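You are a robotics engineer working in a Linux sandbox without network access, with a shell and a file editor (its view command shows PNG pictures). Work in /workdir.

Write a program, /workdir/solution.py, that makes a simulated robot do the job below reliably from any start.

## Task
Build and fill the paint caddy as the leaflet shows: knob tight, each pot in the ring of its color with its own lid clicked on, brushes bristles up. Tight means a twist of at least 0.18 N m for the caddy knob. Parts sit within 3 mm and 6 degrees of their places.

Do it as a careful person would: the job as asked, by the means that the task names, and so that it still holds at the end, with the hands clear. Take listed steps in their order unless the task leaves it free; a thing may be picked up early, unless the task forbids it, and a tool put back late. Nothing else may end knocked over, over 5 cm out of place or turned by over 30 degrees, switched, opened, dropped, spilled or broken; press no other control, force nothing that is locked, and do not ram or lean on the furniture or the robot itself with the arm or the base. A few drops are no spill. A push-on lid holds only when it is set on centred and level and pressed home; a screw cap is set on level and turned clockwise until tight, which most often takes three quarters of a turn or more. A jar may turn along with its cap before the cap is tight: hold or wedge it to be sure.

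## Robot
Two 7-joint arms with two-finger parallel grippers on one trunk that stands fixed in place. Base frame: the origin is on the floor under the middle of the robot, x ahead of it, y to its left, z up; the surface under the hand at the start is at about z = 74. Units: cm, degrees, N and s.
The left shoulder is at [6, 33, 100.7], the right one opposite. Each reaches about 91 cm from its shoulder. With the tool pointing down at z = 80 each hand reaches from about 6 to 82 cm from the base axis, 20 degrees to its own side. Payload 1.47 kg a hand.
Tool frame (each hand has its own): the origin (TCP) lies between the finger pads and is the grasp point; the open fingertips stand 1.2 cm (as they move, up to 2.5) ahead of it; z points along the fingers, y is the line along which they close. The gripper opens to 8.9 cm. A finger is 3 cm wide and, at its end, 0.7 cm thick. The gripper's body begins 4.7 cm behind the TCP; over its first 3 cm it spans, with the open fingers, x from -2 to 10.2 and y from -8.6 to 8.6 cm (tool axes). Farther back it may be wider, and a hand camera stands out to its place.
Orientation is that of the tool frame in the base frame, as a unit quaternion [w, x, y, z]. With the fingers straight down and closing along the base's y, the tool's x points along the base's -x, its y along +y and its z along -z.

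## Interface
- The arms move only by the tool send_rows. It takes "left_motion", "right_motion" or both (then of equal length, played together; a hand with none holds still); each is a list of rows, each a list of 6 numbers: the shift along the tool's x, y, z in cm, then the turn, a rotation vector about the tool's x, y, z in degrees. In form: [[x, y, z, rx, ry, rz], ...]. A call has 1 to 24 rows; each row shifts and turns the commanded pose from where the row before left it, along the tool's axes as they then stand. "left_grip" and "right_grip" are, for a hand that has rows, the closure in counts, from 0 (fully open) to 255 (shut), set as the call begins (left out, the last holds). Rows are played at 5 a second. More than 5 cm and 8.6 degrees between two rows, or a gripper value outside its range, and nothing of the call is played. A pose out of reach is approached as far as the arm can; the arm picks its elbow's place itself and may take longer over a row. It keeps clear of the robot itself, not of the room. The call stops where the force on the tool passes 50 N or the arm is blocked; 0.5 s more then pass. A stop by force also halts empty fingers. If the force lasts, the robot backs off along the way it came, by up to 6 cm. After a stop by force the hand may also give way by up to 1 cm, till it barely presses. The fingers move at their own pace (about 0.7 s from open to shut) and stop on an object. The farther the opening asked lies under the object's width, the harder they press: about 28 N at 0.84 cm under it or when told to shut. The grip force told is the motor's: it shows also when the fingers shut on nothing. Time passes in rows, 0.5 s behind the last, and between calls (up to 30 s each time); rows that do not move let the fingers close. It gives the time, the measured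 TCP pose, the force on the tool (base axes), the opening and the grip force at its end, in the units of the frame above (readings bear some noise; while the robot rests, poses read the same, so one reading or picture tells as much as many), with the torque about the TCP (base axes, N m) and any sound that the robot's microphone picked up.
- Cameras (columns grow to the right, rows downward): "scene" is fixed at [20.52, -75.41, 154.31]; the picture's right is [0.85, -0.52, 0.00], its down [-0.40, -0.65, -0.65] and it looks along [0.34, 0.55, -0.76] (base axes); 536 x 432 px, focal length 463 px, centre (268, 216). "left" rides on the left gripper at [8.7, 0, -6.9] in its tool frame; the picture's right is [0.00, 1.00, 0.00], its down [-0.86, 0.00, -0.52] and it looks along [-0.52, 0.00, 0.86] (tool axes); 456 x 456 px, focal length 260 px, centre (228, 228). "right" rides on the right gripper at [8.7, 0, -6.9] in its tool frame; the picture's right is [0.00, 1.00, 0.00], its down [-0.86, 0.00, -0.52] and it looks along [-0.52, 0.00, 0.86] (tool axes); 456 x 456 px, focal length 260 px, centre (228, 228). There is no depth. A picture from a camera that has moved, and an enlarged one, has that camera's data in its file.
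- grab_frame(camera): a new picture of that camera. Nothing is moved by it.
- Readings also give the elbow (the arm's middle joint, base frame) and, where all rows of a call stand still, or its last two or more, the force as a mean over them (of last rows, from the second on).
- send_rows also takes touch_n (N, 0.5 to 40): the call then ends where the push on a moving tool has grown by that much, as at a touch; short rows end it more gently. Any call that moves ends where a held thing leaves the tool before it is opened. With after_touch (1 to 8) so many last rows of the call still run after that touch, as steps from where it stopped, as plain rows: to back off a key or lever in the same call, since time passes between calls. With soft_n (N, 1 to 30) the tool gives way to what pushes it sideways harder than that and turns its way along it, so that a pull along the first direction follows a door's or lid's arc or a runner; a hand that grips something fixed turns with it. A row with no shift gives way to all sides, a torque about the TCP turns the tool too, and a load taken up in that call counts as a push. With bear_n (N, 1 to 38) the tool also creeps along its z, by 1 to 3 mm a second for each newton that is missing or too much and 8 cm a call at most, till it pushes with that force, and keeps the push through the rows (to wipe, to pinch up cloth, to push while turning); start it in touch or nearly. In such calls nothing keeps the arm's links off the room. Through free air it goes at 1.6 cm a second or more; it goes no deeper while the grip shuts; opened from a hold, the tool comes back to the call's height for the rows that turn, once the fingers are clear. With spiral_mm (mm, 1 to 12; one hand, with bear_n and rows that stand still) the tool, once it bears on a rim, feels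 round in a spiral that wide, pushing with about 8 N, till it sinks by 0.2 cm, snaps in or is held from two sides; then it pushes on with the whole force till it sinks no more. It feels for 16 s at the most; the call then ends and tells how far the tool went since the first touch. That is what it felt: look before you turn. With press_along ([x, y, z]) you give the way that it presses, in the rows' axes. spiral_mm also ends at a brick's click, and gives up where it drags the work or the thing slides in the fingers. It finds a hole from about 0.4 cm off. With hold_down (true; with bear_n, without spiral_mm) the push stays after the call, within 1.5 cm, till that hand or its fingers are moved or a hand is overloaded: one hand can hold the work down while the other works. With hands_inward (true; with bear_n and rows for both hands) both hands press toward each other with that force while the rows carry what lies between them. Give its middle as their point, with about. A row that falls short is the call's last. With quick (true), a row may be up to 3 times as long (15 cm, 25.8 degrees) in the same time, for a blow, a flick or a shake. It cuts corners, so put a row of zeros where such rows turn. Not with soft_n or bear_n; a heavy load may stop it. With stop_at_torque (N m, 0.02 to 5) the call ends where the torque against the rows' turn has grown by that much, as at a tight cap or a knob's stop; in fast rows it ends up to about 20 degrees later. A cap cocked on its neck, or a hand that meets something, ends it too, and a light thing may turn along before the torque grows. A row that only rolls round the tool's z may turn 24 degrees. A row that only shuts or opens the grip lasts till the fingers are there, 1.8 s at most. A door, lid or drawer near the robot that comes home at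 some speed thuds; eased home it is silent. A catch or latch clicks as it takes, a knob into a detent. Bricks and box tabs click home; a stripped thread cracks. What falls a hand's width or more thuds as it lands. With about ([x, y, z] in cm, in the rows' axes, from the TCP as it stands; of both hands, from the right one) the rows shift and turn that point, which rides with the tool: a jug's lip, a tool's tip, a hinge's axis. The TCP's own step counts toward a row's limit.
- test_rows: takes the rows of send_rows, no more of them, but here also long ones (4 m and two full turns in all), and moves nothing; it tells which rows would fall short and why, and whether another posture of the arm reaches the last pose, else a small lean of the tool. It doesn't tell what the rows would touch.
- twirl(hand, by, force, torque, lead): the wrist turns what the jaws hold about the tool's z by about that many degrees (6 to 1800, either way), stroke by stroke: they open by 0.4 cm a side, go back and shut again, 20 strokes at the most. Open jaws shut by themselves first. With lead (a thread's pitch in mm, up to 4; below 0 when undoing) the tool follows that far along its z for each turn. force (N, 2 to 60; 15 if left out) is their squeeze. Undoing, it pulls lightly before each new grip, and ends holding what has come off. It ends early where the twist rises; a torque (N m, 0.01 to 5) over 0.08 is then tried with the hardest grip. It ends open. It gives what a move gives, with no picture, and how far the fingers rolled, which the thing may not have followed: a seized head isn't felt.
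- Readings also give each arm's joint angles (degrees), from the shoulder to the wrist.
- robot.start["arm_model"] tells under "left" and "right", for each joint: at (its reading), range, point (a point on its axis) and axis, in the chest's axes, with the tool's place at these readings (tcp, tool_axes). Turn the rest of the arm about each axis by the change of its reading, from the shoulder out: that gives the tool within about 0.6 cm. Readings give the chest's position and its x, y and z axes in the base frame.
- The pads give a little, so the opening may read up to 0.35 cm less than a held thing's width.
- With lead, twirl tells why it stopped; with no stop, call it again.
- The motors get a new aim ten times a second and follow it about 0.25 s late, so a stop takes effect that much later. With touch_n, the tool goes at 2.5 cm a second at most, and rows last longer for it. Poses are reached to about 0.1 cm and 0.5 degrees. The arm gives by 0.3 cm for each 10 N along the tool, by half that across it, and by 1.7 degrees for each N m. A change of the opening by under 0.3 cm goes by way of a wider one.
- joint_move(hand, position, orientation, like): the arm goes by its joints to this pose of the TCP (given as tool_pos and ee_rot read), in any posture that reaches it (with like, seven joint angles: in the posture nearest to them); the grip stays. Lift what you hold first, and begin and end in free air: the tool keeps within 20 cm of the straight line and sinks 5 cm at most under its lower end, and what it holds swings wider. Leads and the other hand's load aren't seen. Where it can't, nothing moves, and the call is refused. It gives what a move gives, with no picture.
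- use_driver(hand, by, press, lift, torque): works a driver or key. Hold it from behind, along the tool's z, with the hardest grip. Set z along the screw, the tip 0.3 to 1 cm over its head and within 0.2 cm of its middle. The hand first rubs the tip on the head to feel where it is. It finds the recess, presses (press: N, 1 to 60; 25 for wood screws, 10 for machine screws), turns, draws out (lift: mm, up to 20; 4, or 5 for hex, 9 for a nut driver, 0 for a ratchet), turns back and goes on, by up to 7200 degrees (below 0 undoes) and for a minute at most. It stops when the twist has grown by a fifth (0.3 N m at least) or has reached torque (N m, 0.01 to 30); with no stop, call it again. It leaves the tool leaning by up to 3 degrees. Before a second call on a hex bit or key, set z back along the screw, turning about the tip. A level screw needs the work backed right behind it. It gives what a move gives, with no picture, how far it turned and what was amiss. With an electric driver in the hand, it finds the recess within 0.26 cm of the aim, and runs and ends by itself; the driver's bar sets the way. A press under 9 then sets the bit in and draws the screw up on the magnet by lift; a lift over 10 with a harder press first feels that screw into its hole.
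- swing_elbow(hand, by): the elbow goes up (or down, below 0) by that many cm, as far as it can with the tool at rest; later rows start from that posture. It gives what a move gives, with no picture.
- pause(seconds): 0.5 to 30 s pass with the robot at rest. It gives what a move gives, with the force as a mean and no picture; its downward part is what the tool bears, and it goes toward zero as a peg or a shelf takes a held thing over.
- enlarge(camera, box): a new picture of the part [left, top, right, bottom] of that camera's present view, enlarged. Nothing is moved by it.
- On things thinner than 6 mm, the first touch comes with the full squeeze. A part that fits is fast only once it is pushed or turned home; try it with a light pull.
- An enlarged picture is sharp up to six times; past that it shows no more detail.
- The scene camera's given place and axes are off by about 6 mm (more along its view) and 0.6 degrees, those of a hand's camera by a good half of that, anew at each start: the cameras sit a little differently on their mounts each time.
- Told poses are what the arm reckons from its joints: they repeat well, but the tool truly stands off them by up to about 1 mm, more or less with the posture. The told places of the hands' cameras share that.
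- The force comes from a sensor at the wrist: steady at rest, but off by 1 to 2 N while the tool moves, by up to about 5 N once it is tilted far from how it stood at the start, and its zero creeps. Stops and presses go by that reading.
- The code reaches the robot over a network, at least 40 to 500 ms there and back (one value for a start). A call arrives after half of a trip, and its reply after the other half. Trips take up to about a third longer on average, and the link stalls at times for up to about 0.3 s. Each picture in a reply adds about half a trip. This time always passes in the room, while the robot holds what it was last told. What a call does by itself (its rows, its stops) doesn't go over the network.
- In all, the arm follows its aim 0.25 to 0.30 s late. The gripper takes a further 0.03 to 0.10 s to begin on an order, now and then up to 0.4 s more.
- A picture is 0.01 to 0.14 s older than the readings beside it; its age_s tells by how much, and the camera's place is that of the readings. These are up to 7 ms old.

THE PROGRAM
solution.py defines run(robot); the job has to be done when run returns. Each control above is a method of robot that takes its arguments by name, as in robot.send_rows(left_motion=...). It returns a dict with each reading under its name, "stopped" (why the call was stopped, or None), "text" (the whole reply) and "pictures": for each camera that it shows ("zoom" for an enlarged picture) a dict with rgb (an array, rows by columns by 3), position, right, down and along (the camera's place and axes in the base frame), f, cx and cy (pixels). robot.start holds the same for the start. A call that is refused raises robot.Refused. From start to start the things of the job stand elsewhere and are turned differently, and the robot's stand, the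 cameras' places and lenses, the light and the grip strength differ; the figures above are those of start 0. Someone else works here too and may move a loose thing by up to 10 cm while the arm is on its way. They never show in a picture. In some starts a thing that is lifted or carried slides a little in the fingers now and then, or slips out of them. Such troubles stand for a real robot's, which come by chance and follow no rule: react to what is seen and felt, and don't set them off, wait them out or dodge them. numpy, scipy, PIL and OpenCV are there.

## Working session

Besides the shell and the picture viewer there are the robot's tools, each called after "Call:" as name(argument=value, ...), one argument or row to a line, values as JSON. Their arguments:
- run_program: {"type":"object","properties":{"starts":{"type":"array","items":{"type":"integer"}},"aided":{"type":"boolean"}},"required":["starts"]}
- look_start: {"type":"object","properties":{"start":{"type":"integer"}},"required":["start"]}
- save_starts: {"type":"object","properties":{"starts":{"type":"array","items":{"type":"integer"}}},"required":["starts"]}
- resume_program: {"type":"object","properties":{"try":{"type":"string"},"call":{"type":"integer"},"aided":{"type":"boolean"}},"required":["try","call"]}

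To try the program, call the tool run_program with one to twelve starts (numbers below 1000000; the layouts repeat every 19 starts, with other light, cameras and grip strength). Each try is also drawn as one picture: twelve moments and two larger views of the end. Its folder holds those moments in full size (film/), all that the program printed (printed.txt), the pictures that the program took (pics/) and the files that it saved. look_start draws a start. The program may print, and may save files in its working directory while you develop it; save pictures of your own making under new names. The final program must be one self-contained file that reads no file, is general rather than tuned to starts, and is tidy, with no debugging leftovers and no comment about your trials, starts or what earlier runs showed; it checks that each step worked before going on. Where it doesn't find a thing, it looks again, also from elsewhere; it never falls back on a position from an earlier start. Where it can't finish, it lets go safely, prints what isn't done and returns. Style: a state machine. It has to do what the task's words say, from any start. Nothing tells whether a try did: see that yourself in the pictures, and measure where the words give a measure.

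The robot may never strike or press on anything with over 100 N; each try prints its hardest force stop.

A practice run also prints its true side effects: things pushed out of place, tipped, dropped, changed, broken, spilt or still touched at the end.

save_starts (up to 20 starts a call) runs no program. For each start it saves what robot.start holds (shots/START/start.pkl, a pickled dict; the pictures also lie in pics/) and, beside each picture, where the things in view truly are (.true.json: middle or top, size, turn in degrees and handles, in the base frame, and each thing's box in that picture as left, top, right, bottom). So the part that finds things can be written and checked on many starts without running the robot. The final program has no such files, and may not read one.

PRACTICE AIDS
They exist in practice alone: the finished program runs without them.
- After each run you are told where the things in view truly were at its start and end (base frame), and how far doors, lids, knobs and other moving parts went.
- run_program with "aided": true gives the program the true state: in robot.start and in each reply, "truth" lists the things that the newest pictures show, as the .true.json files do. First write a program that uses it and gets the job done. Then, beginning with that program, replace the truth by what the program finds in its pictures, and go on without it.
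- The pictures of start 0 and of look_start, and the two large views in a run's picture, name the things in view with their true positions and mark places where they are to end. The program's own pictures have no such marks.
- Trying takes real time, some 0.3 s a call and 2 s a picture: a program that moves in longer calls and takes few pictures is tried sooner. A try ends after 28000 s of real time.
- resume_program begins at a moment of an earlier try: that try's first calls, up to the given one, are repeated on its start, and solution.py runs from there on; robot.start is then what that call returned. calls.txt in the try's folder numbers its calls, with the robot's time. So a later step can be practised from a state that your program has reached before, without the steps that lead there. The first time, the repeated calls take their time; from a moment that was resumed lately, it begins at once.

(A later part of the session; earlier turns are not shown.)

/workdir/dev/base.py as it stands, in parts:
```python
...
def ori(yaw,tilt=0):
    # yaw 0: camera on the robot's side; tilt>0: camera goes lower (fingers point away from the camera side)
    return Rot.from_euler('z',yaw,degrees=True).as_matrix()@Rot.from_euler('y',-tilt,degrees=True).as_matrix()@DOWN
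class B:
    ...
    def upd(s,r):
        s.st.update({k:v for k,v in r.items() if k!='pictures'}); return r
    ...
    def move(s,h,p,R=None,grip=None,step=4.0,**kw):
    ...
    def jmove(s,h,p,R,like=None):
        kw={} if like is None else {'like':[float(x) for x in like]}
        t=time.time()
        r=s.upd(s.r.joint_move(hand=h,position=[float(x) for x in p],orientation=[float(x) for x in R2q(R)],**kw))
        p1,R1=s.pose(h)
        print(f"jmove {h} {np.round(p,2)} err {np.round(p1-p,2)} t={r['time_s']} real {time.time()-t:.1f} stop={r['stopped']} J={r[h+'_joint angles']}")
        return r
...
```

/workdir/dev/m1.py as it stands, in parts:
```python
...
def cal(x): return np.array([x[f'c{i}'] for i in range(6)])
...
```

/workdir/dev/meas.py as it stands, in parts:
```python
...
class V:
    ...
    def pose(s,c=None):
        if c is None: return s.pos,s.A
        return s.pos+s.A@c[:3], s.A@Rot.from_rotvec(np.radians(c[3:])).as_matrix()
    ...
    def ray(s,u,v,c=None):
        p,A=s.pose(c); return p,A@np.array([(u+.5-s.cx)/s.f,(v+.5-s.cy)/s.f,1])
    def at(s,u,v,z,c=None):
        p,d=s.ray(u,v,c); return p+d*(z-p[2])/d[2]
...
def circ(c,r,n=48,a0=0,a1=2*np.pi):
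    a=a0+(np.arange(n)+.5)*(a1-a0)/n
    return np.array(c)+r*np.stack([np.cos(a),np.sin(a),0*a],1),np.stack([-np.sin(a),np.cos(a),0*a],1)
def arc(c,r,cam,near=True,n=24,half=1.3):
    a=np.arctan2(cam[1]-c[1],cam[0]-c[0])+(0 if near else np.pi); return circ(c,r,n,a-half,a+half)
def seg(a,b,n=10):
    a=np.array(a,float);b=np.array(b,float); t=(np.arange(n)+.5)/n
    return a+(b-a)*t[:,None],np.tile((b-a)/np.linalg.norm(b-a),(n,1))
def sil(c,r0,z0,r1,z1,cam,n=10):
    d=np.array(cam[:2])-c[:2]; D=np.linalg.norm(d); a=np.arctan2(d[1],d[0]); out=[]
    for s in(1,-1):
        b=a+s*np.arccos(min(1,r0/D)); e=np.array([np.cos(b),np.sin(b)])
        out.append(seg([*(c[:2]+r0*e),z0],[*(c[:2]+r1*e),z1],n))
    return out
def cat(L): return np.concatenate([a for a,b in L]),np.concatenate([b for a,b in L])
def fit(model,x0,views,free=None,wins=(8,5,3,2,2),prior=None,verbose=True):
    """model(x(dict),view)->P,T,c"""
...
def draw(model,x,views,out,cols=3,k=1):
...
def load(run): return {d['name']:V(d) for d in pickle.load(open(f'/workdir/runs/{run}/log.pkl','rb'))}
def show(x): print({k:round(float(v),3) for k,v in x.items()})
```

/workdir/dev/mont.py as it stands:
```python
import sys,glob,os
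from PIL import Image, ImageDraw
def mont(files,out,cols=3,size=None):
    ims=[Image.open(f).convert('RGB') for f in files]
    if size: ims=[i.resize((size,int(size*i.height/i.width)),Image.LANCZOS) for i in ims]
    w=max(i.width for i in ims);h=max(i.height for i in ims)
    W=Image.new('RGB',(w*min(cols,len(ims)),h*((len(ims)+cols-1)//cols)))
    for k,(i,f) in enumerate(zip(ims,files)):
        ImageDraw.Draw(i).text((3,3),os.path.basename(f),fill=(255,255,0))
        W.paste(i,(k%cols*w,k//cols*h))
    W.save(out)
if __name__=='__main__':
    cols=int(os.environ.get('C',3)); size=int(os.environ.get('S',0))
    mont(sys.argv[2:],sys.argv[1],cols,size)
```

View /tmp/a.png

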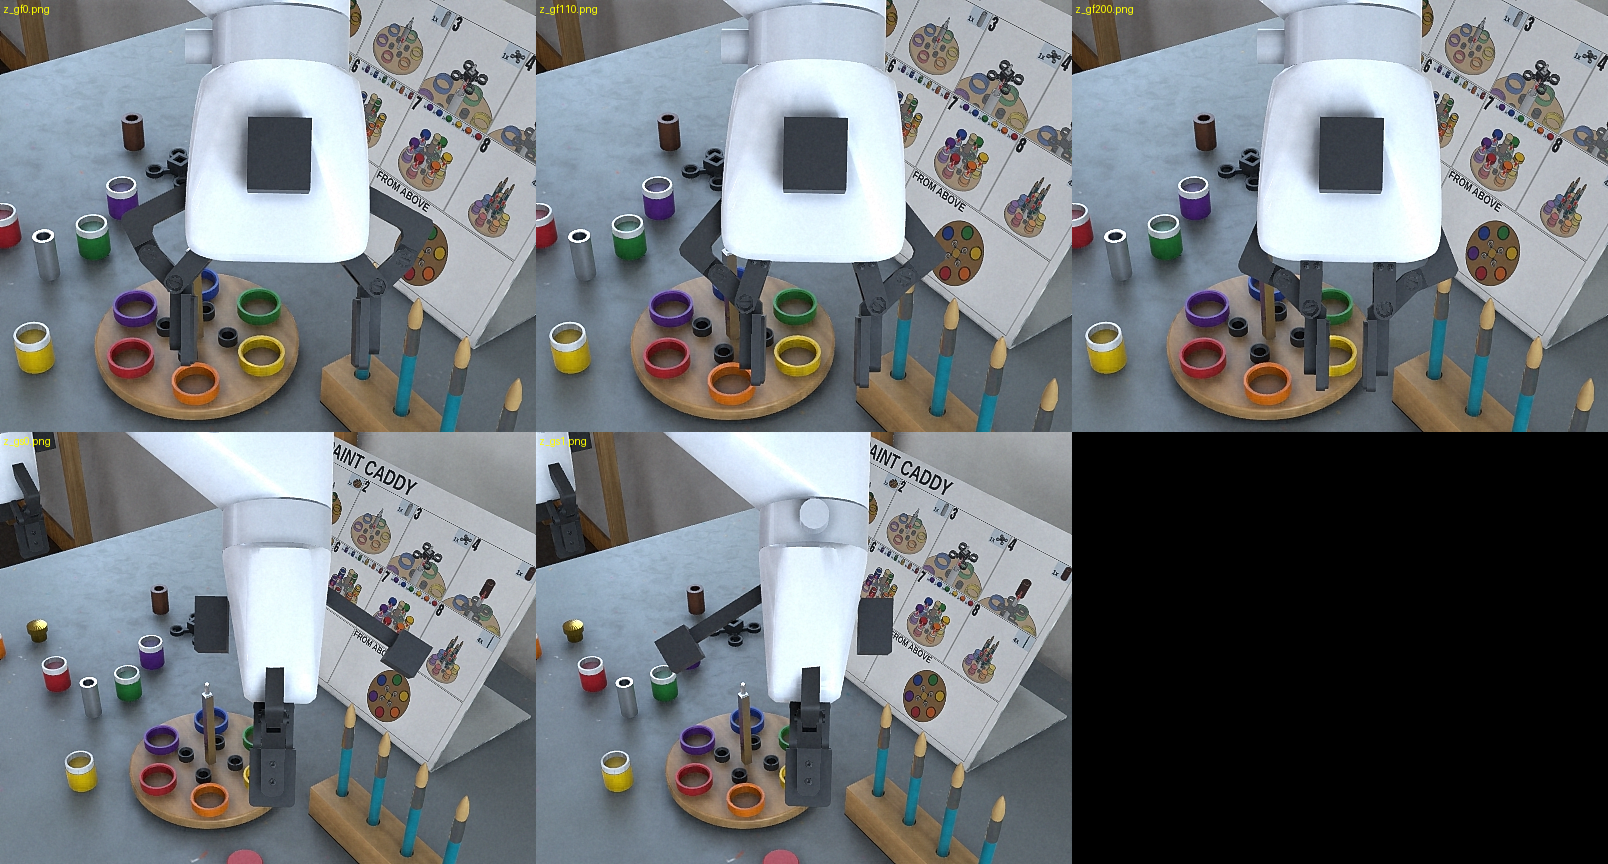

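View /tmp/b.png

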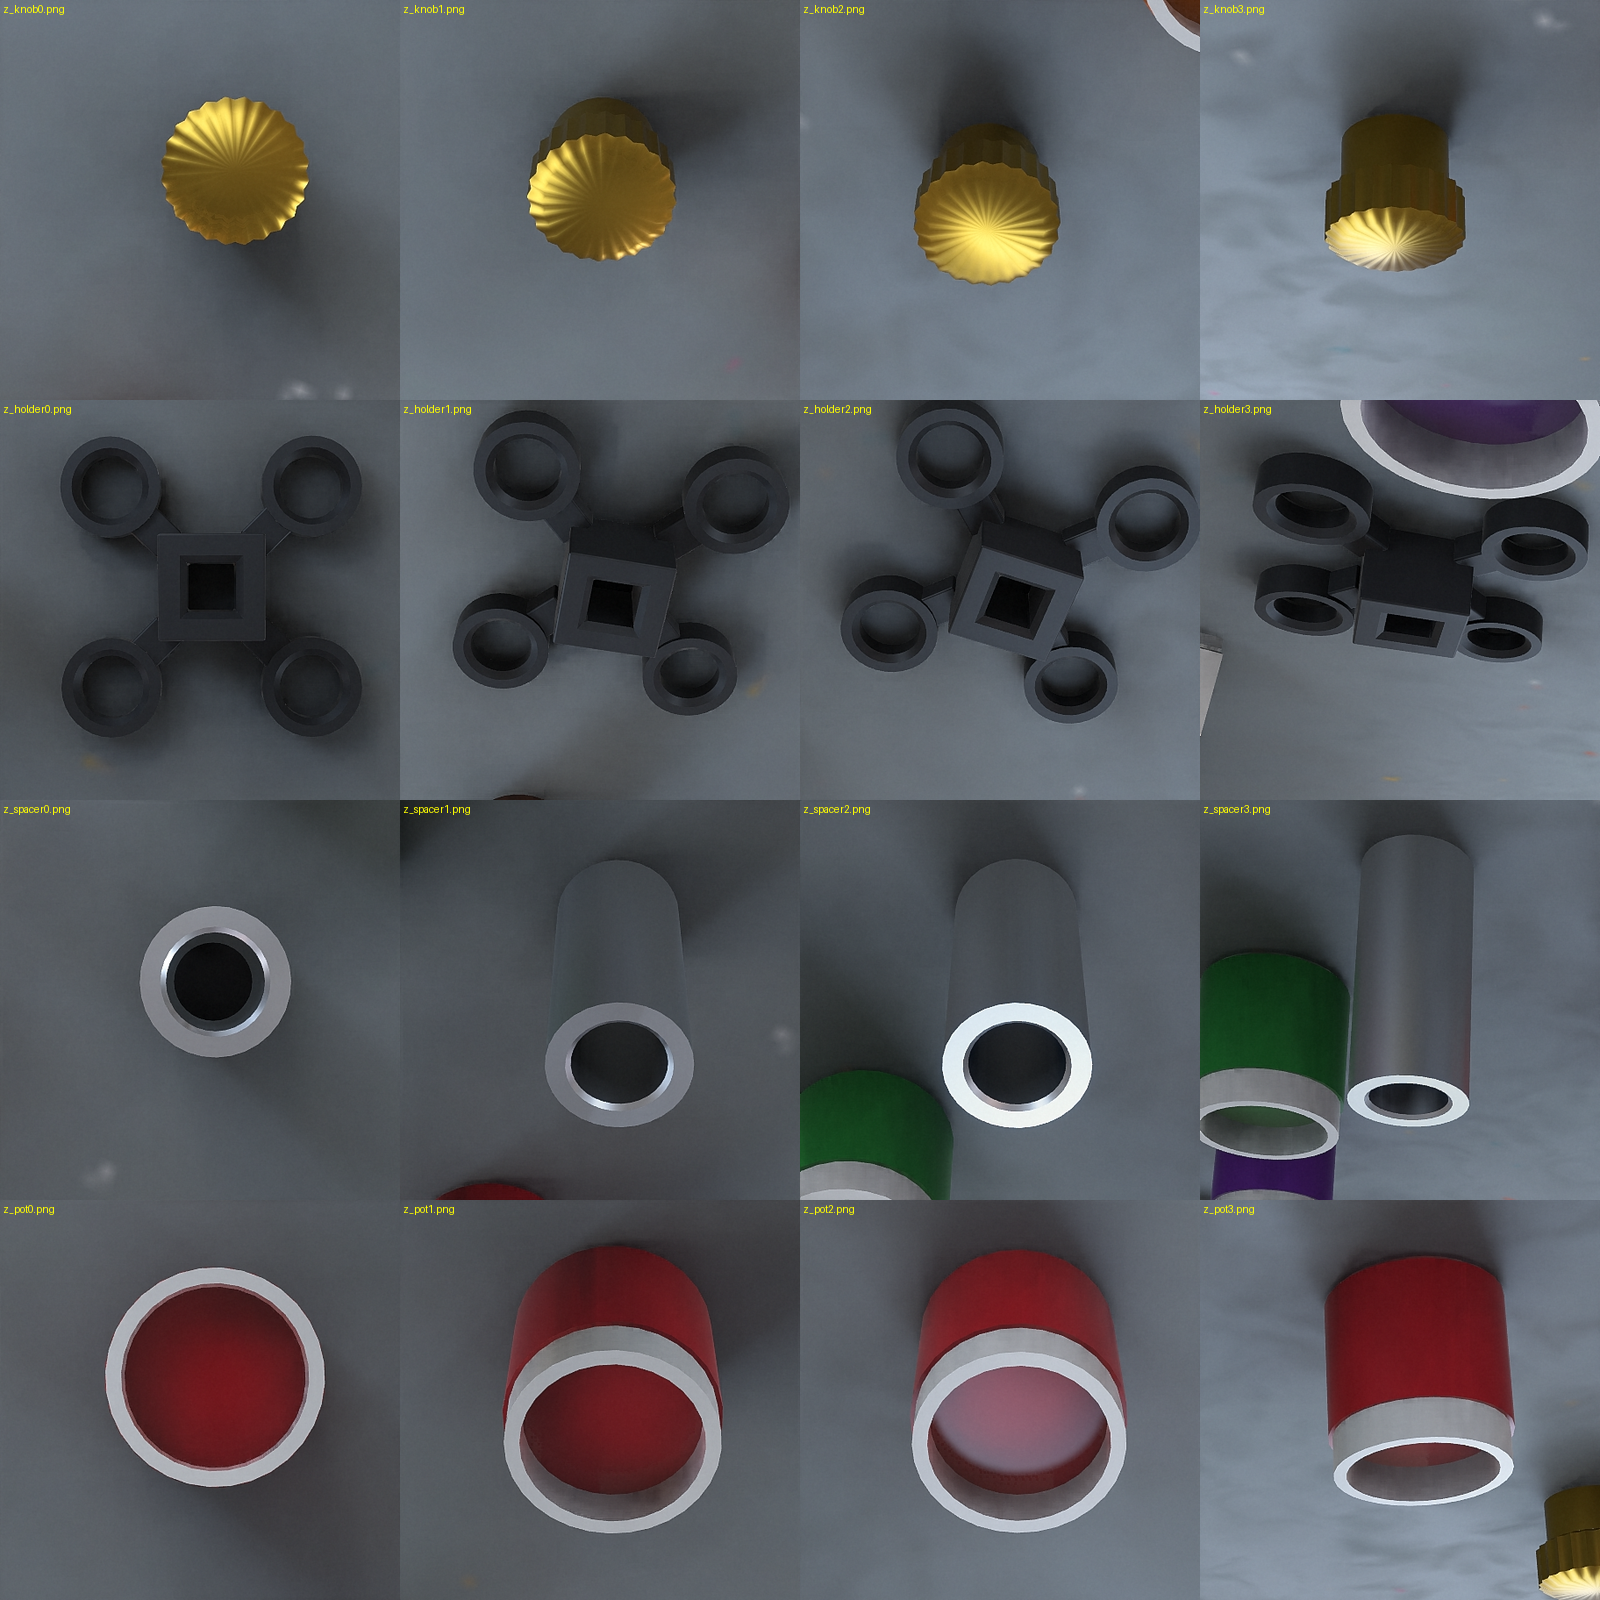

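```bash
cd /workdir/dev; cat > m2.py <<'E'
from meas import *
import m1
D=load('006_start12')
x=dict(x=56.85,y=-9.17,z=74,yaw=-91.1,Rr=7.31,ro=2.25,ri=1.85,ch=.15,zr=2.99,zt=1.79,Rs=3.205,so=.98,zs=2.79,zb=1.63,Rb=10.2,c0=0,c1=0,c2=0,c3=0,c4=0,c5=0)
vs=[D[f'base{i}'] for i in range(5)]
fr=['x','y','yaw']+[f'c{i}' for i in range(6)]
x=fit(m1.model,x,vs,free=fr,wins=(12,8,6,4,3,2,2),verbose=False);show(x)
c=m1.cal(x)
def off(x,v):
    k=v.name[-1]; return np.array([x['x']+x['dx'+k],x['y']+x['dy'+k],74+x['dz'+k]])
def tube(x,v):
    C=off(x,v);cam=v.pose(c)[0]
    L=[circ(C+[0,0,x['h']],x['r']),arc(C+[0,0,x['h']],x['rc'],cam,True),arc(C+[0,0,x['h']-x['ch']],x['ri'],cam,False,half=.8)]
    if v.name[-1]!='0': L+=[arc(C,x['r'],cam)]+sil(C,x['r'],0.5+74,x['r'],74+x['h']-.3,cam)
    return *cat(L),c
def pot(x,v):
    C=off(x,v);cam=v.pose(c)[0]
    L=[circ(C+[0,0,x['h']],x['rn']),circ(C+[0,0,x['h']],x['ri'])]
    if v.name[-1]!='0': L+=[arc(C+[0,0,x['zb']],x['r'],cam,half=1),arc(C+[0,0,x['hn']],x['rn'],cam,half=1),arc(C+[0,0,x['hp']],x['ri'],cam,False,half=.6)]+sil(C,x['r'],0.5+74,x['r'],74+x['hn']-.3,cam)
    return *cat(L),c
def knob(x,v):
    C=off(x,v);cam=v.pose(c)[0]
    L=[circ(C+[0,0,x['h']],x['r'],100)]
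    if v.name[-1]!='0': L+=[arc(C,x['rn'],cam,half=.8),arc(C+[0,0,x['hn']],x['r'],cam,half=1.4,n=50)]
    if v.name[-1]=='3': L+=sil(C,x['rn'],0.2+74,x['rn'],74+x['hn']-.3,cam)+sil(C,x['r'],0.2+74+x['hn'],x['r'],74+x['h']-.2,cam)
    return *cat(L),c
def holder(x,v):
    C=off(x,v);cam=v.pose(c)[0];L=[]
    for i in range(4):
        a=np.radians(x['yaw']+45+90*i); e=np.array([np.cos(a),np.sin(a),0]); e2=np.array([-e[1],e[0],0]); p=C+x['Rs']*e
        L+=[circ(p+[0,0,x['hr']],x['ro'],32,a-2.5,a+2.5),arc(p+[0,0,x['hr']-x['ch']],x['ri'],cam,True,n=12,half=.8),circ(p+[0,0,x['hr']],x['ri']+x['ch'],24)]
        if v.name[-1]!='0' and i in (0,1,2,3): L+=[arc(p,x['ro'],cam,n=10,half=.7)]
        for k,z in(('hub',x['h']),('hc',x['h']),('hi',x['h']-x['ch2'])):
            L+=[seg(C+x[k]*2**.5*e+[0,0,z],C+x[k]*2**.5*e2+[0,0,z],12)]
    return *cat(L),c
def go(name,m,x0,fixed=()):
    x=dict(x0); 
    for k in '0123':
        for a in 'xyz': x['d'+a+k]=0
    vs=[D[f'{name}{i}'] for i in range(4)]
    pr={k:(0,.02) for k in x if k[0]=='d'}
    x=fit(m,x,vs,free=['x','y']+list(pr),wins=(14,10,6),prior=pr,verbose=False)
    x=fit(m,x,vs,free=[k for k in x if k not in fixed],wins=(6,4,3,2),prior=pr,verbose=False);print(name);show(x)
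    draw(m,x,vs,f'/tmp/f_{name}.png',cols=4)
go('spacer',tube,dict(x=49.3,y=9.9,h=5.2,r=1.125,rc=.82,ri=.74,ch=.08),('h',))
go('grip',tube,dict(x=69.3,y=28.1,h=4,r=1.325,rc=.82,ri=.74,ch=.08),('h',))
go('pot',pot,dict(x=47.6,y=18.3,h=3.8,r=1.8,rn=1.72,ri=1.47,hn=3.0,zb=0,hp=2.6),('h',))
p=D['knob0'].at(235*456/400,170*456/400,76.6,c);print(p)
go('knob',knob,dict(x=p[0],y=p[1],h=2.6,r=1.5,rn=1.2,hn=1.5))
go('holder',holder,dict(x=71.4,y=19.7,yaw=-70,h=1.8,Rs=3.2,hr=.8,ro=1.12,ri=.7,ch=.15,hub=1.15,hc=.68,hi=.53,ch2=.15),('h',))
E
python3 m2.py; C=1 S=1500 python3 mont.py /tmp/a.png /tmp/f_{spacer,pot,knob,holder}.png
```

```text
{'x': 56.746, 'y': -9.072, 'z': 74.0, 'yaw': -90.926, 'Rr': 7.31, 'ro': 2.25, 'ri': 1.85, 'ch': 0.15, 'zr': 2.99, 'zt': 1.79, 'Rs': 3.205, 'so': 0.98, 'zs': 2.79, 'zb': 1.63, 'Rb': 10.2, 'c0': -0.234, 'c1': 0.292, 'c2': 0.466, 'c3': -0.009, 'c4': -0.114, 'c5': -0.234}
spacer
{'x': 49.149, 'y': 9.973, 'h': 5.2, 'r': 1.153, 'rc': 0.837, 'ri': 0.755, 'ch': 0.083, 'dx0': 0.038, 'dy0': 0.078, 'dz0': -0.038, 'dx1': -0.003, 'dy1': 0.001, 'dz1': -0.085, 'dx2': -0.001, 'dy2': -0.002, 'dz2': -0.073, 'dx3': 0.029, 'dy3': 0.075, 'dz3': -0.056}
grip
{'x': 69.191, 'y': 28.203, 'h': 4.0, 'r': 1.352, 'rc': 0.801, 'ri': 0.754, 'ch': 0.077, 'dx0': 0.037, 'dy0': 0.042, 'dz0': -0.004, 'dx1': -0.0, 'dy1': 0.001, 'dz1': -0.075, 'dx2': -0.004, 'dy2': -0.004, 'dz2': -0.078, 'dx3': 0.038, 'dy3': 0.075, 'dz3': -0.035}
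pot
{'x': 47.515, 'y': 18.422, 'h': 3.8, 'r': 1.795, 'rn': 1.721, 'ri': 1.472, 'hn': 2.997, 'zb': 0.115, 'hp': 2.467, 'dx0': 0.028, 'dy0': 0.084, 'dz0': -0.0, 'dx1': 0.004, 'dy1': 0.002, 'dz1': -0.002, 'dx2': -0.021, 'dy2': -0.006, 'dz2': -0.059, 'dx3': -0.003, 'dy3': 0.044, 'dz3': -0.057}
[49.6491881  31.20942723 76.6       ]
knob
{'x': 49.61, 'y': 31.111, 'h': 2.39, 'r': 1.507, 'rn': 1.193, 'hn': 1.392, 'dx0': 0.026, 'dy0': 0.087, 'dz0': -0.001, 'dx1': 0.014, 'dy1': 0.005, 'dz1': -0.002, 'dx2': -0.006, 'dy2': -0.003, 'dz2': -0.007, 'dx3': -0.002, 'dy3': -0.002, 'dz3': 0.007}
holder
{'x': 71.251, 'y': 19.747, 'yaw': -69.571, 'h': 1.8, 'Rs': 3.202, 'hr': 0.703, 'ro': 1.12, 'ri': 0.715, 'ch': 0.15, 'hub': 1.147, 'hc': 0.679, 'hi': 0.523, 'ch2': 0.15, 'dx0': 0.005, 'dy0': 0.066, 'dz0': 0.004, 'dx1': -0.011, 'dy1': 0.003, 'dz1': -0.004, 'dx2': -0.039, 'dy2': -0.008, 'dz2': -0.035, 'dx3': 0.002, 'dy3': 0.086, 'dz3': -0.014}
```

View /tmp/a.png

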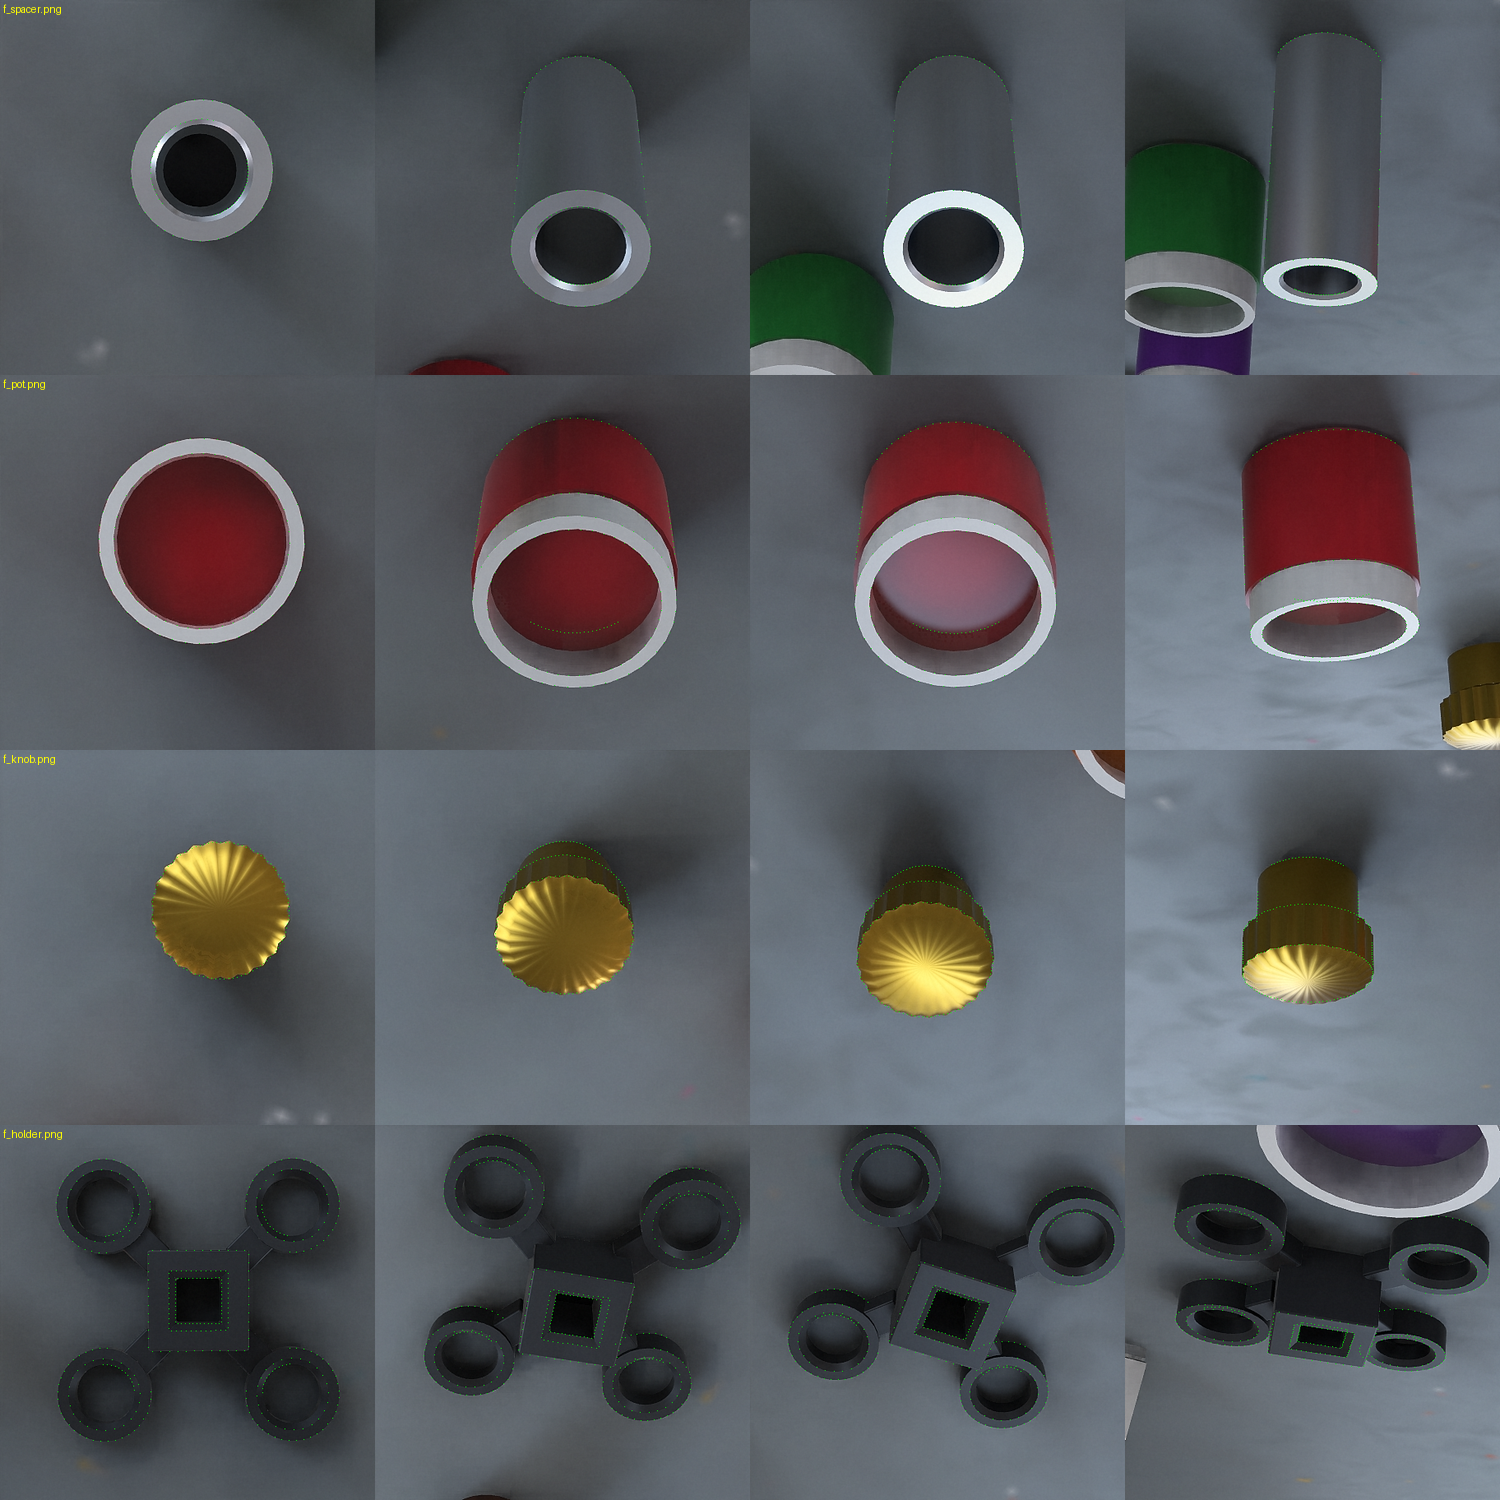

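```bash
cd /workdir/dev; cat > m3.py <<'E'
from meas import *
import m1
D=load('005_start12')
x=dict(x=56.85,y=-9.17,z=74,yaw=-91.1,Rr=7.3,ro=2.25,ri=1.85,ch=.15,zr=3.0,zt=1.8,Rs=3.2,so=.98,zs=2.8,zb=1.65,Rb=10.2,c0=-.19,c1=.17,c2=.3,c3=0,c4=.2,c5=.1)
vs=[D[f'base{i}'] for i in range(8)]+[D['sideb']]
fr=['x','y','yaw']+[f'c{i}' for i in range(6)]
x=fit(m1.model,x,vs,free=fr,wins=(4,3,2,2),verbose=False);show(x)
c=m1.cal(x)
def prof(v,C,pts):
    cam=v.pose(c)[0]; n=np.array([*(cam[:2]-C),0]); n/=np.linalg.norm(n); e=np.array([-n[1],n[0],0])
    for u,w in pts:
        p,d=v.ray(u,w,c); P=p+d*((np.array([*C,0])-p)@n)/(d@n); print((u,w),'r=%.3f z=%.3f'%((P-[*C,0])@e,P[2]-74))
print('post'); prof(D['sidepost'],np.array([x['x'],x['y']]),[(193,226),(283,226),(201,238),(275,238),(219,250),(258,250),(219,325),(257,325),(228,337),(250,337)])
print('brush'); prof(D['sidebrtop'],np.array([65.8,-30.0]),[(197,0),(260,0),(198,107),(261,107),(200,190),(264,190),(206,272),(263,272),(205,315),(267,315),(240,436)])
prof(D['sidebrbot'],np.array([65.8,-30.0]),[(204,295),(270,295),(196,296),(276,296),(207,455),(272,455)])
def lid(x,v):
    C=np.array([x['x'],x['y'],74+x['z']]);cam=v.pose(c)[0]
    return *cat([arc(C+[0,0,x['h']],x['rt'],cam,False),arc(C+[0,0,x['h']],x['rt'],cam,True),arc(C,x['r'],cam,True),arc(C+[0,0,x['h2']],x['r'],cam,True)]+sil(C,x['r'],74.2,x['r'],74.9,cam)),c
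y=fit(lid,dict(x=52,y=-25,z=0,h=1.15,rt=1.97,r=2.05,h2=1.07),[D['sidelid']],free=['x','y','z'],wins=(20,10,6),verbose=False)
y=fit(lid,y,[D['sidelid']],free=['x','y','z','h','rt','h2'],wins=(6,4,3),verbose=False);show(y)
draw(lid,y,[D['sidelid']],'/tmp/f.png',1)
def post(p,v):
    C=np.array([p['x'],p['y'],74]);cam=v.pose(c)[0];L=[]
    for i in range(4):
        a=np.radians(x['yaw']+45+90*i); e=np.array([np.cos(a),np.sin(a),0]); e2=np.array([-e[1],e[0],0])
        if (e+e2)@(cam-C)>0: L+=[seg(C+p['w']*2**.5*e+[0,0,p['z1']],C+p['w']*2**.5*e2+[0,0,p['z1']]),seg(C+p['w2']*2**.5*e+[0,0,p['z2']],C+p['w2']*2**.5*e2+[0,0,p['z2']]),seg(C+p['w']*2**.5*e+[0,0,p['z1']-2],C+p['w']*2**.5*e+[0,0,p['z1']]),seg(C+p['w']*2**.5*e2+[0,0,p['z1']-2],C+p['w']*2**.5*e2+[0,0,p['z1']])]
    L+=sil(C,p['r'],74+13,p['r'],74+13.8,cam)+[arc(C+[0,0,p['zt']],p['rt'],cam,False)]
    return *cat(L),c
vs=[D[k] for k in('post0','post2','post3','post6','post7','sidepost')]
y=fit(post,dict(x=x['x'],y=x['y'],w=.5,z1=12.55,w2=.4,z2=12.7,r=.3,zt=14,rt=.2),vs,wins=(10,6,4,3),verbose=False);show(y)
draw(post,y,vs,'/tmp/g.png',3)
v=D['side1']
for u,w in [(121,180),(346,177)]: print('rack foot',v.at(u,w,74,c))
for z in (77.5,78,78.5,79):
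    print(z,[v.at(u,w,z,c).round(2) for u,w in [(117,222),(349,222),(203,228)]])
v=D['full']
for u,w in [(222,312),(456,262)]: print('leaflet',v.at(u,w,74,c))
E
python3 m3.py; python3 -c "
from PIL import Image
Image.open('/workdir/runs/005_start12/z_sidepost.png').resize((912,912)).save('/tmp/a.png')"
```

```text
{'x': 56.855, 'y': -9.168, 'z': 74.0, 'yaw': -91.806, 'Rr': 7.3, 'ro': 2.25, 'ri': 1.85, 'ch': 0.15, 'zr': 3.0, 'zt': 1.8, 'Rs': 3.2, 'so': 0.98, 'zs': 2.8, 'zb': 1.65, 'Rb': 10.2, 'c0': -0.082, 'c1': 0.167, 'c2': 0.418, 'c3': -0.091, 'c4': -0.007, 'c5': 0.667}
post
(193, 226) r=0.790 z=12.356
(283, 226) r=-0.586 z=12.368
(201, 238) r=0.670 z=12.528
(275, 238) r=-0.460 z=12.538
(219, 250) r=0.398 z=12.701
(258, 250) r=-0.197 z=12.707
(219, 325) r=0.413 z=13.756
(257, 325) r=-0.160 z=13.760
(228, 337) r=0.280 z=13.923
(250, 337) r=-0.051 z=13.926
brush
(197, 0) r=0.609 z=9.675
(260, 0) r=-0.646 z=9.695
(198, 107) r=0.659 z=11.748
(261, 107) r=-0.572 z=11.757
(200, 190) r=0.673 z=13.304
(264, 190) r=-0.560 z=13.305
(206, 272) r=0.610 z=14.798
(263, 272) r=-0.474 z=14.791
(205, 315) r=0.656 z=15.565
(267, 315) r=-0.514 z=15.553
(240, 436) r=0.080 z=17.652
(204, 295) r=0.559 z=4.481
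(270, 295) r=-0.698 z=4.531
(196, 296) r=0.713 z=4.495
(276, 296) r=-0.810 z=4.555
(207, 455) r=0.603 z=7.561
(272, 455) r=-0.602 z=7.592
{'x': 51.871, 'y': -24.98, 'z': -0.138, 'h': 1.128, 'rt': 1.907, 'r': 2.05, 'h2': 1.052}
{'x': 56.854, 'y': -9.18, 'w': 0.502, 'z1': 12.413, 'w2': 0.382, 'z2': 12.623, 'r': 0.299, 'zt': 13.982, 'rt': 0.23}
rack foot [ 63.54332937 -43.61242531  74.        ]
rack foot [ 63.44431049 -21.21292635  74.        ]
77.5 [array([ 66.61, -44.97,  77.5 ]), array([ 67.79, -19.37,  77.5 ]), array([ 69.84, -35.99,  77.5 ])]
78 [array([ 64.76, -44.16,  78.  ]), array([ 65.86, -20.31,  78.  ]), array([ 67.77, -35.79,  78.  ])]
78.5 [array([ 62.91, -43.35,  78.5 ]), array([ 63.93, -21.24,  78.5 ]), array([ 65.7 , -35.59,  78.5 ])]
79 [array([ 61.06, -42.54,  79.  ]), array([ 62.  , -22.18,  79.  ]), array([ 63.63, -35.4 ,  79.  ])]
leaflet [ 70.94282574 -18.52903852  74.        ]
leaflet [78.56837067 13.67685183 74.        ]
```

View /tmp/g.png

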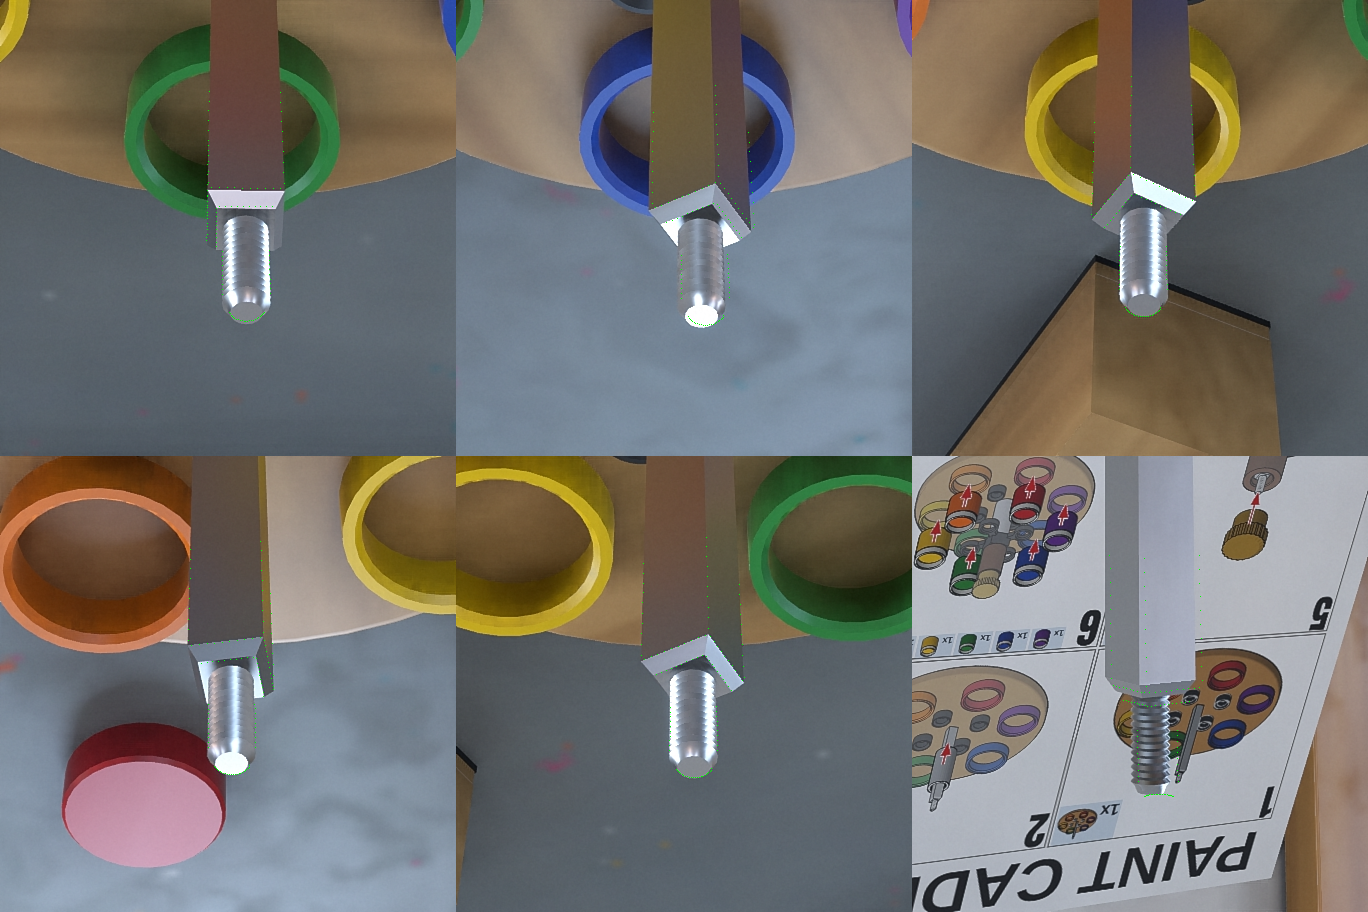

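```bash
cd /workdir; cat > dev/e4.py <<'E'
def run(robot):
    b=B(robot)
    b.move('left',[40,40,105],ori(0))
    P=np.array([57,-12,100.]);R=ori(120)
    b.jmove('right',P,R,like=[20,0,0,110,0,70,60])
    cmd=P.copy()
    def rep(tag,r):
        b.upd(r);p,Rm=b.pose('right')
        print(tag,'err',np.round(p-cmd,2),np.round(np.degrees(Rot.from_matrix(Rm@R.T).as_rotvec()),2),r['right_joint angles'],r['time_s'],r['right_wrist_force'])
    def step(d,n=1,z=0,**kw):
        nonlocal cmd
        d=np.array(d,float); cmd=cmd+d
        rep(str(d),robot.send_rows(right_motion=[[*map(float,R.T@d/n),0,0,0]]*n+[[0]*6]*z,**kw))
    rep('p',robot.pause(seconds=1))
    for i in range(5): step([.05,0,0])
    for i in range(5): step([-.05,0,0])
    for i in range(4): step([0,.1,0])
    for i in range(4): step([0,-.1,0])
    step([0,0,-3]); rep('p',robot.pause(seconds=1))
    step([0,0,-3],3); rep('p',robot.pause(seconds=1))
    step([0,0,6],2); rep('p',robot.pause(seconds=1))
    step([0,0,-3],6); rep('p',robot.pause(seconds=1))
    step([0,0,-3],2,touch_n=3); rep('p',robot.pause(seconds=1))
    step([5,-10,6],3); rep('p',robot.pause(seconds=1))
    step([-5,10,0],3); rep('p',robot.pause(seconds=1))
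    step([0,0,-2],2,2); rep('p',robot.pause(seconds=1))
    step([-15,-10,0],5,2); rep('p',robot.pause(seconds=1))
    step([15,10,0],5,2); rep('p',robot.pause(seconds=1))
    for i in range(4): step([0,0,-1])
    r=robot.test_rows(right_motion=[[0,0,0,0,0,100]]);print(r)
    r=robot.test_rows(right_motion=[[0,60,0,0,0,0]]);print(r)
    r=robot.test_rows(right_motion=[[0,0,0,0,0,-170]]);print(r)
    r=robot.test_rows(right_motion=[[0,0,0,0,0,170]]);print(r)
E
cat dev/base.py dev/e4.py > solution.py
```

```text
(no output)
```

Call:
run_program(
  starts=[12],
)

```text
start 12: the program ran to its end; ended at 60 s after 49 calls; force stops 0; side effects: none; picture: runs/007_start12/film.png
truly, at the start (base frame, cm): caddy base middle [56.9, -9.2, 81.0], turned -91.0 degrees; red paint pot middle [47.6, 18.3, 75.9], turned -129.0 degrees; orange paint pot middle [42.3, 30.5, 75.9], turned -148.0 degrees; yellow paint pot middle [42.4, -2.1, 75.9], turned 15.0 degrees; green paint pot middle [55.3, 10.9, 75.9], turned 82.0 degrees; blue paint pot middle [30.6, 7.2, 75.9], turned 121.0 degrees; purple paint pot middle [61.5, 15.9, 75.9], turned 70.0 degrees; spacer tube middle [49.3, 9.9, 76.6], turned 66.0 degrees; brush holder middle [71.4, 19.7, 74.9], turned -70.0 degrees; carrying grip middle [69.3, 28.1, 76.0], turned 58.0 degrees; chubby brush middle [65.6, -24.5, 83.1], turned 92.0 degrees; chubby brush middle [65.8, -30.0, 83.1], turned 162.0 degrees; chubby brush middle [65.9, -35.5, 83.1], turned -128.0 degrees; chubby brush middle [66.1, -41.0, 83.1], turned -58.0 degrees; red pot lid middle [52.0, -25.0, 74.6], turned 39.0 degrees; orange pot lid middle [34.0, -32.9, 74.6], turned 131.0 degrees
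truly, at the end (base frame, cm): caddy base middle [56.9, -9.2, 81.0], turned -91.0 degrees; red paint pot middle [47.6, 18.3, 75.9], turned -129.0 degrees; orange paint pot middle [42.3, 30.5, 75.9], turned -148.0 degrees; yellow paint pot middle [42.4, -2.1, 75.9], turned 15.0 degrees; green paint pot middle [55.3, 10.9, 75.9], turned 82.0 degrees; blue paint pot middle [30.6, 7.2, 75.9], turned 121.0 degrees; purple paint pot middle [61.5, 15.9, 75.9], turned 70.0 degrees; spacer tube middle [49.3, 9.9, 76.6], turned 66.0 degrees; brush holder middle [71.4, 19.7, 74.9], turned -70.0 degrees; carrying grip middle [69.3, 28.1, 76.0], turned 58.0 degrees; chubby brush middle [65.6, -24.5, 83.1], turned 92.0 degrees; chubby brush middle [65.8, -30.0, 83.1], turned 162.0 degrees; chubby brush middle [65.9, -35.5, 83.1], turned -128.0 degrees; chubby brush middle [66.1, -41.0, 83.1], turned -58.0 degrees; red pot lid middle [52.0, -25.0, 74.6], turned 39.0 degrees; orange pot lid middle [34.0, -32.9, 74.6], turned 131.0 degrees
0.01 -0.03 -0.02] [ 0.1  -0.06  0.1 ] [26.8, 19.6, -19.2, 87.4, 6.6, 74.0, 66.7] 42.9 [-0.1, 0.0, -0.3]
[-5. 10.  0.] err [-0.01 -0.12  0.01] [-0.06 -0.1  -0.  ] [35.5, 15.1, -15.2, 93.1, 4.0, 72.3, 79.6] 44.2 [0.0, -0.4, -0.4]
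p err [-0.01  0.02  0.  ] [ 0.1  -0.06  0.1 ] [35.5, 15.2, -15.1, 93.0, 4.1, 72.3, 79.6] 45.8 [-0.1, -0.2, -0.2]
[ 0.  0. -2.] err [-0.03  0.03 -0.01] [ 0.1  -0.06  0.1 ] [35.4, 15.7, -14.9, 95.6, 4.3, 69.2, 79.4] 47.3 [-0.1, -0.1, 0.0]
p err [-0.03  0.03 -0.01] [ 0.1  -0.06  0.1 ] [35.4, 15.7, -14.9, 95.6, 4.3, 69.2, 79.4] 48.9 [-0.2, -0.1, 0.0]
[-15. -10.   0.] err [-0.02 -0.04  0.01] [ 0.1  -0.06  0.1 ] [36.1, -19.5, -17.3, 133.5, -6.2, 65.2, 82.3] 51.0 [-0.1, -0.1, -0.1]
p err [ 0.   -0.02  0.  ] [ 0.1  -0.06  0.1 ] [36.1, -19.4, -17.3, 133.5, -6.2, 65.2, 82.3] 52.6 [0.0, -0.2, -0.1]
[15. 10.  0.] err [-0.01  0.05 -0.02] [ 0.1  -0.06  0.1 ] [36.3, 15.8, -15.9, 95.5, 4.6, 69.3, 79.2] 54.7 [-0.3, 0.0, 0.0]
p err [-0.02  0.04 -0.02] [ 0.1  -0.06  0.1 ] [36.3, 15.7, -15.9, 95.6, 4.6, 69.2, 79.2] 56.3 [0.1, 0.0, -0.1]
[ 0.  0. -1.] err [0.01 0.05 0.02] [0.  0.  0.1] [36.2, 16.1, -15.8, 96.7, 4.7, 67.8, 79.1] 57.1 [0.1, 0.2, -0.2]
[ 0.  0. -1.] err [-0.03 -0.07 -0.03] [ 0.1  -0.06  0.1 ] [36.2, 16.4, -15.8, 98.1, 4.8, 66.2, 79.0] 58.0 [0.1, -0.1, 0.1]
[ 0.  0. -1.] err [ 0.01 -0.05  0.06] [ 0.1  -0.06  0.1 ] [36.1, 16.8, -15.7, 99.0, 4.9, 64.8, 78.9] 58.9 [-0.2, -0.2, -0.1]
[ 0.  0. -1.] err [0.   0.02 0.04] [ 0.1  -0.06  0.1 ] [36.1, 17.3, -15.5, 100.1, 5.1, 63.3, 78.8] 59.8 [0.0, -0.3, 0.2]
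{'stopped': None, 'text': 'every row is in reach', 'every row is in reach': '', 'pictures': {}}
{'stopped': None, 'text': "right hand would fall short: row 1 (row 1: the arm would meet the robot's body; short by 15.0 cm and 0.0 degrees; no clear posture reaches the last pose from here)", 'right hand would fall short': "row 1 (row 1: the arm would meet the robot's body; short by 15.0 cm and 0.0 degrees; no clear posture reaches the last pose from here)", 'pictures': {}}
{'stopped': None, 'text': 'every row is in reach', 'every row is in reach': '', 'pictures': {}}
{'stopped': None, 'text': 'right hand would fall short: row 1 (row 1: joint 7 at its end (1 is at the shoulder); short by 0.0 cm and 35.0 degrees; another posture of the arm reaches the last pose)', 'right hand would fall short': 'row 1 (row 1: joint 7 at its end (1 is at the shoulder); short by 0.0 cm and 35.0 degrees; another posture of the arm reaches the last pose)', 'pictures': {}}
```

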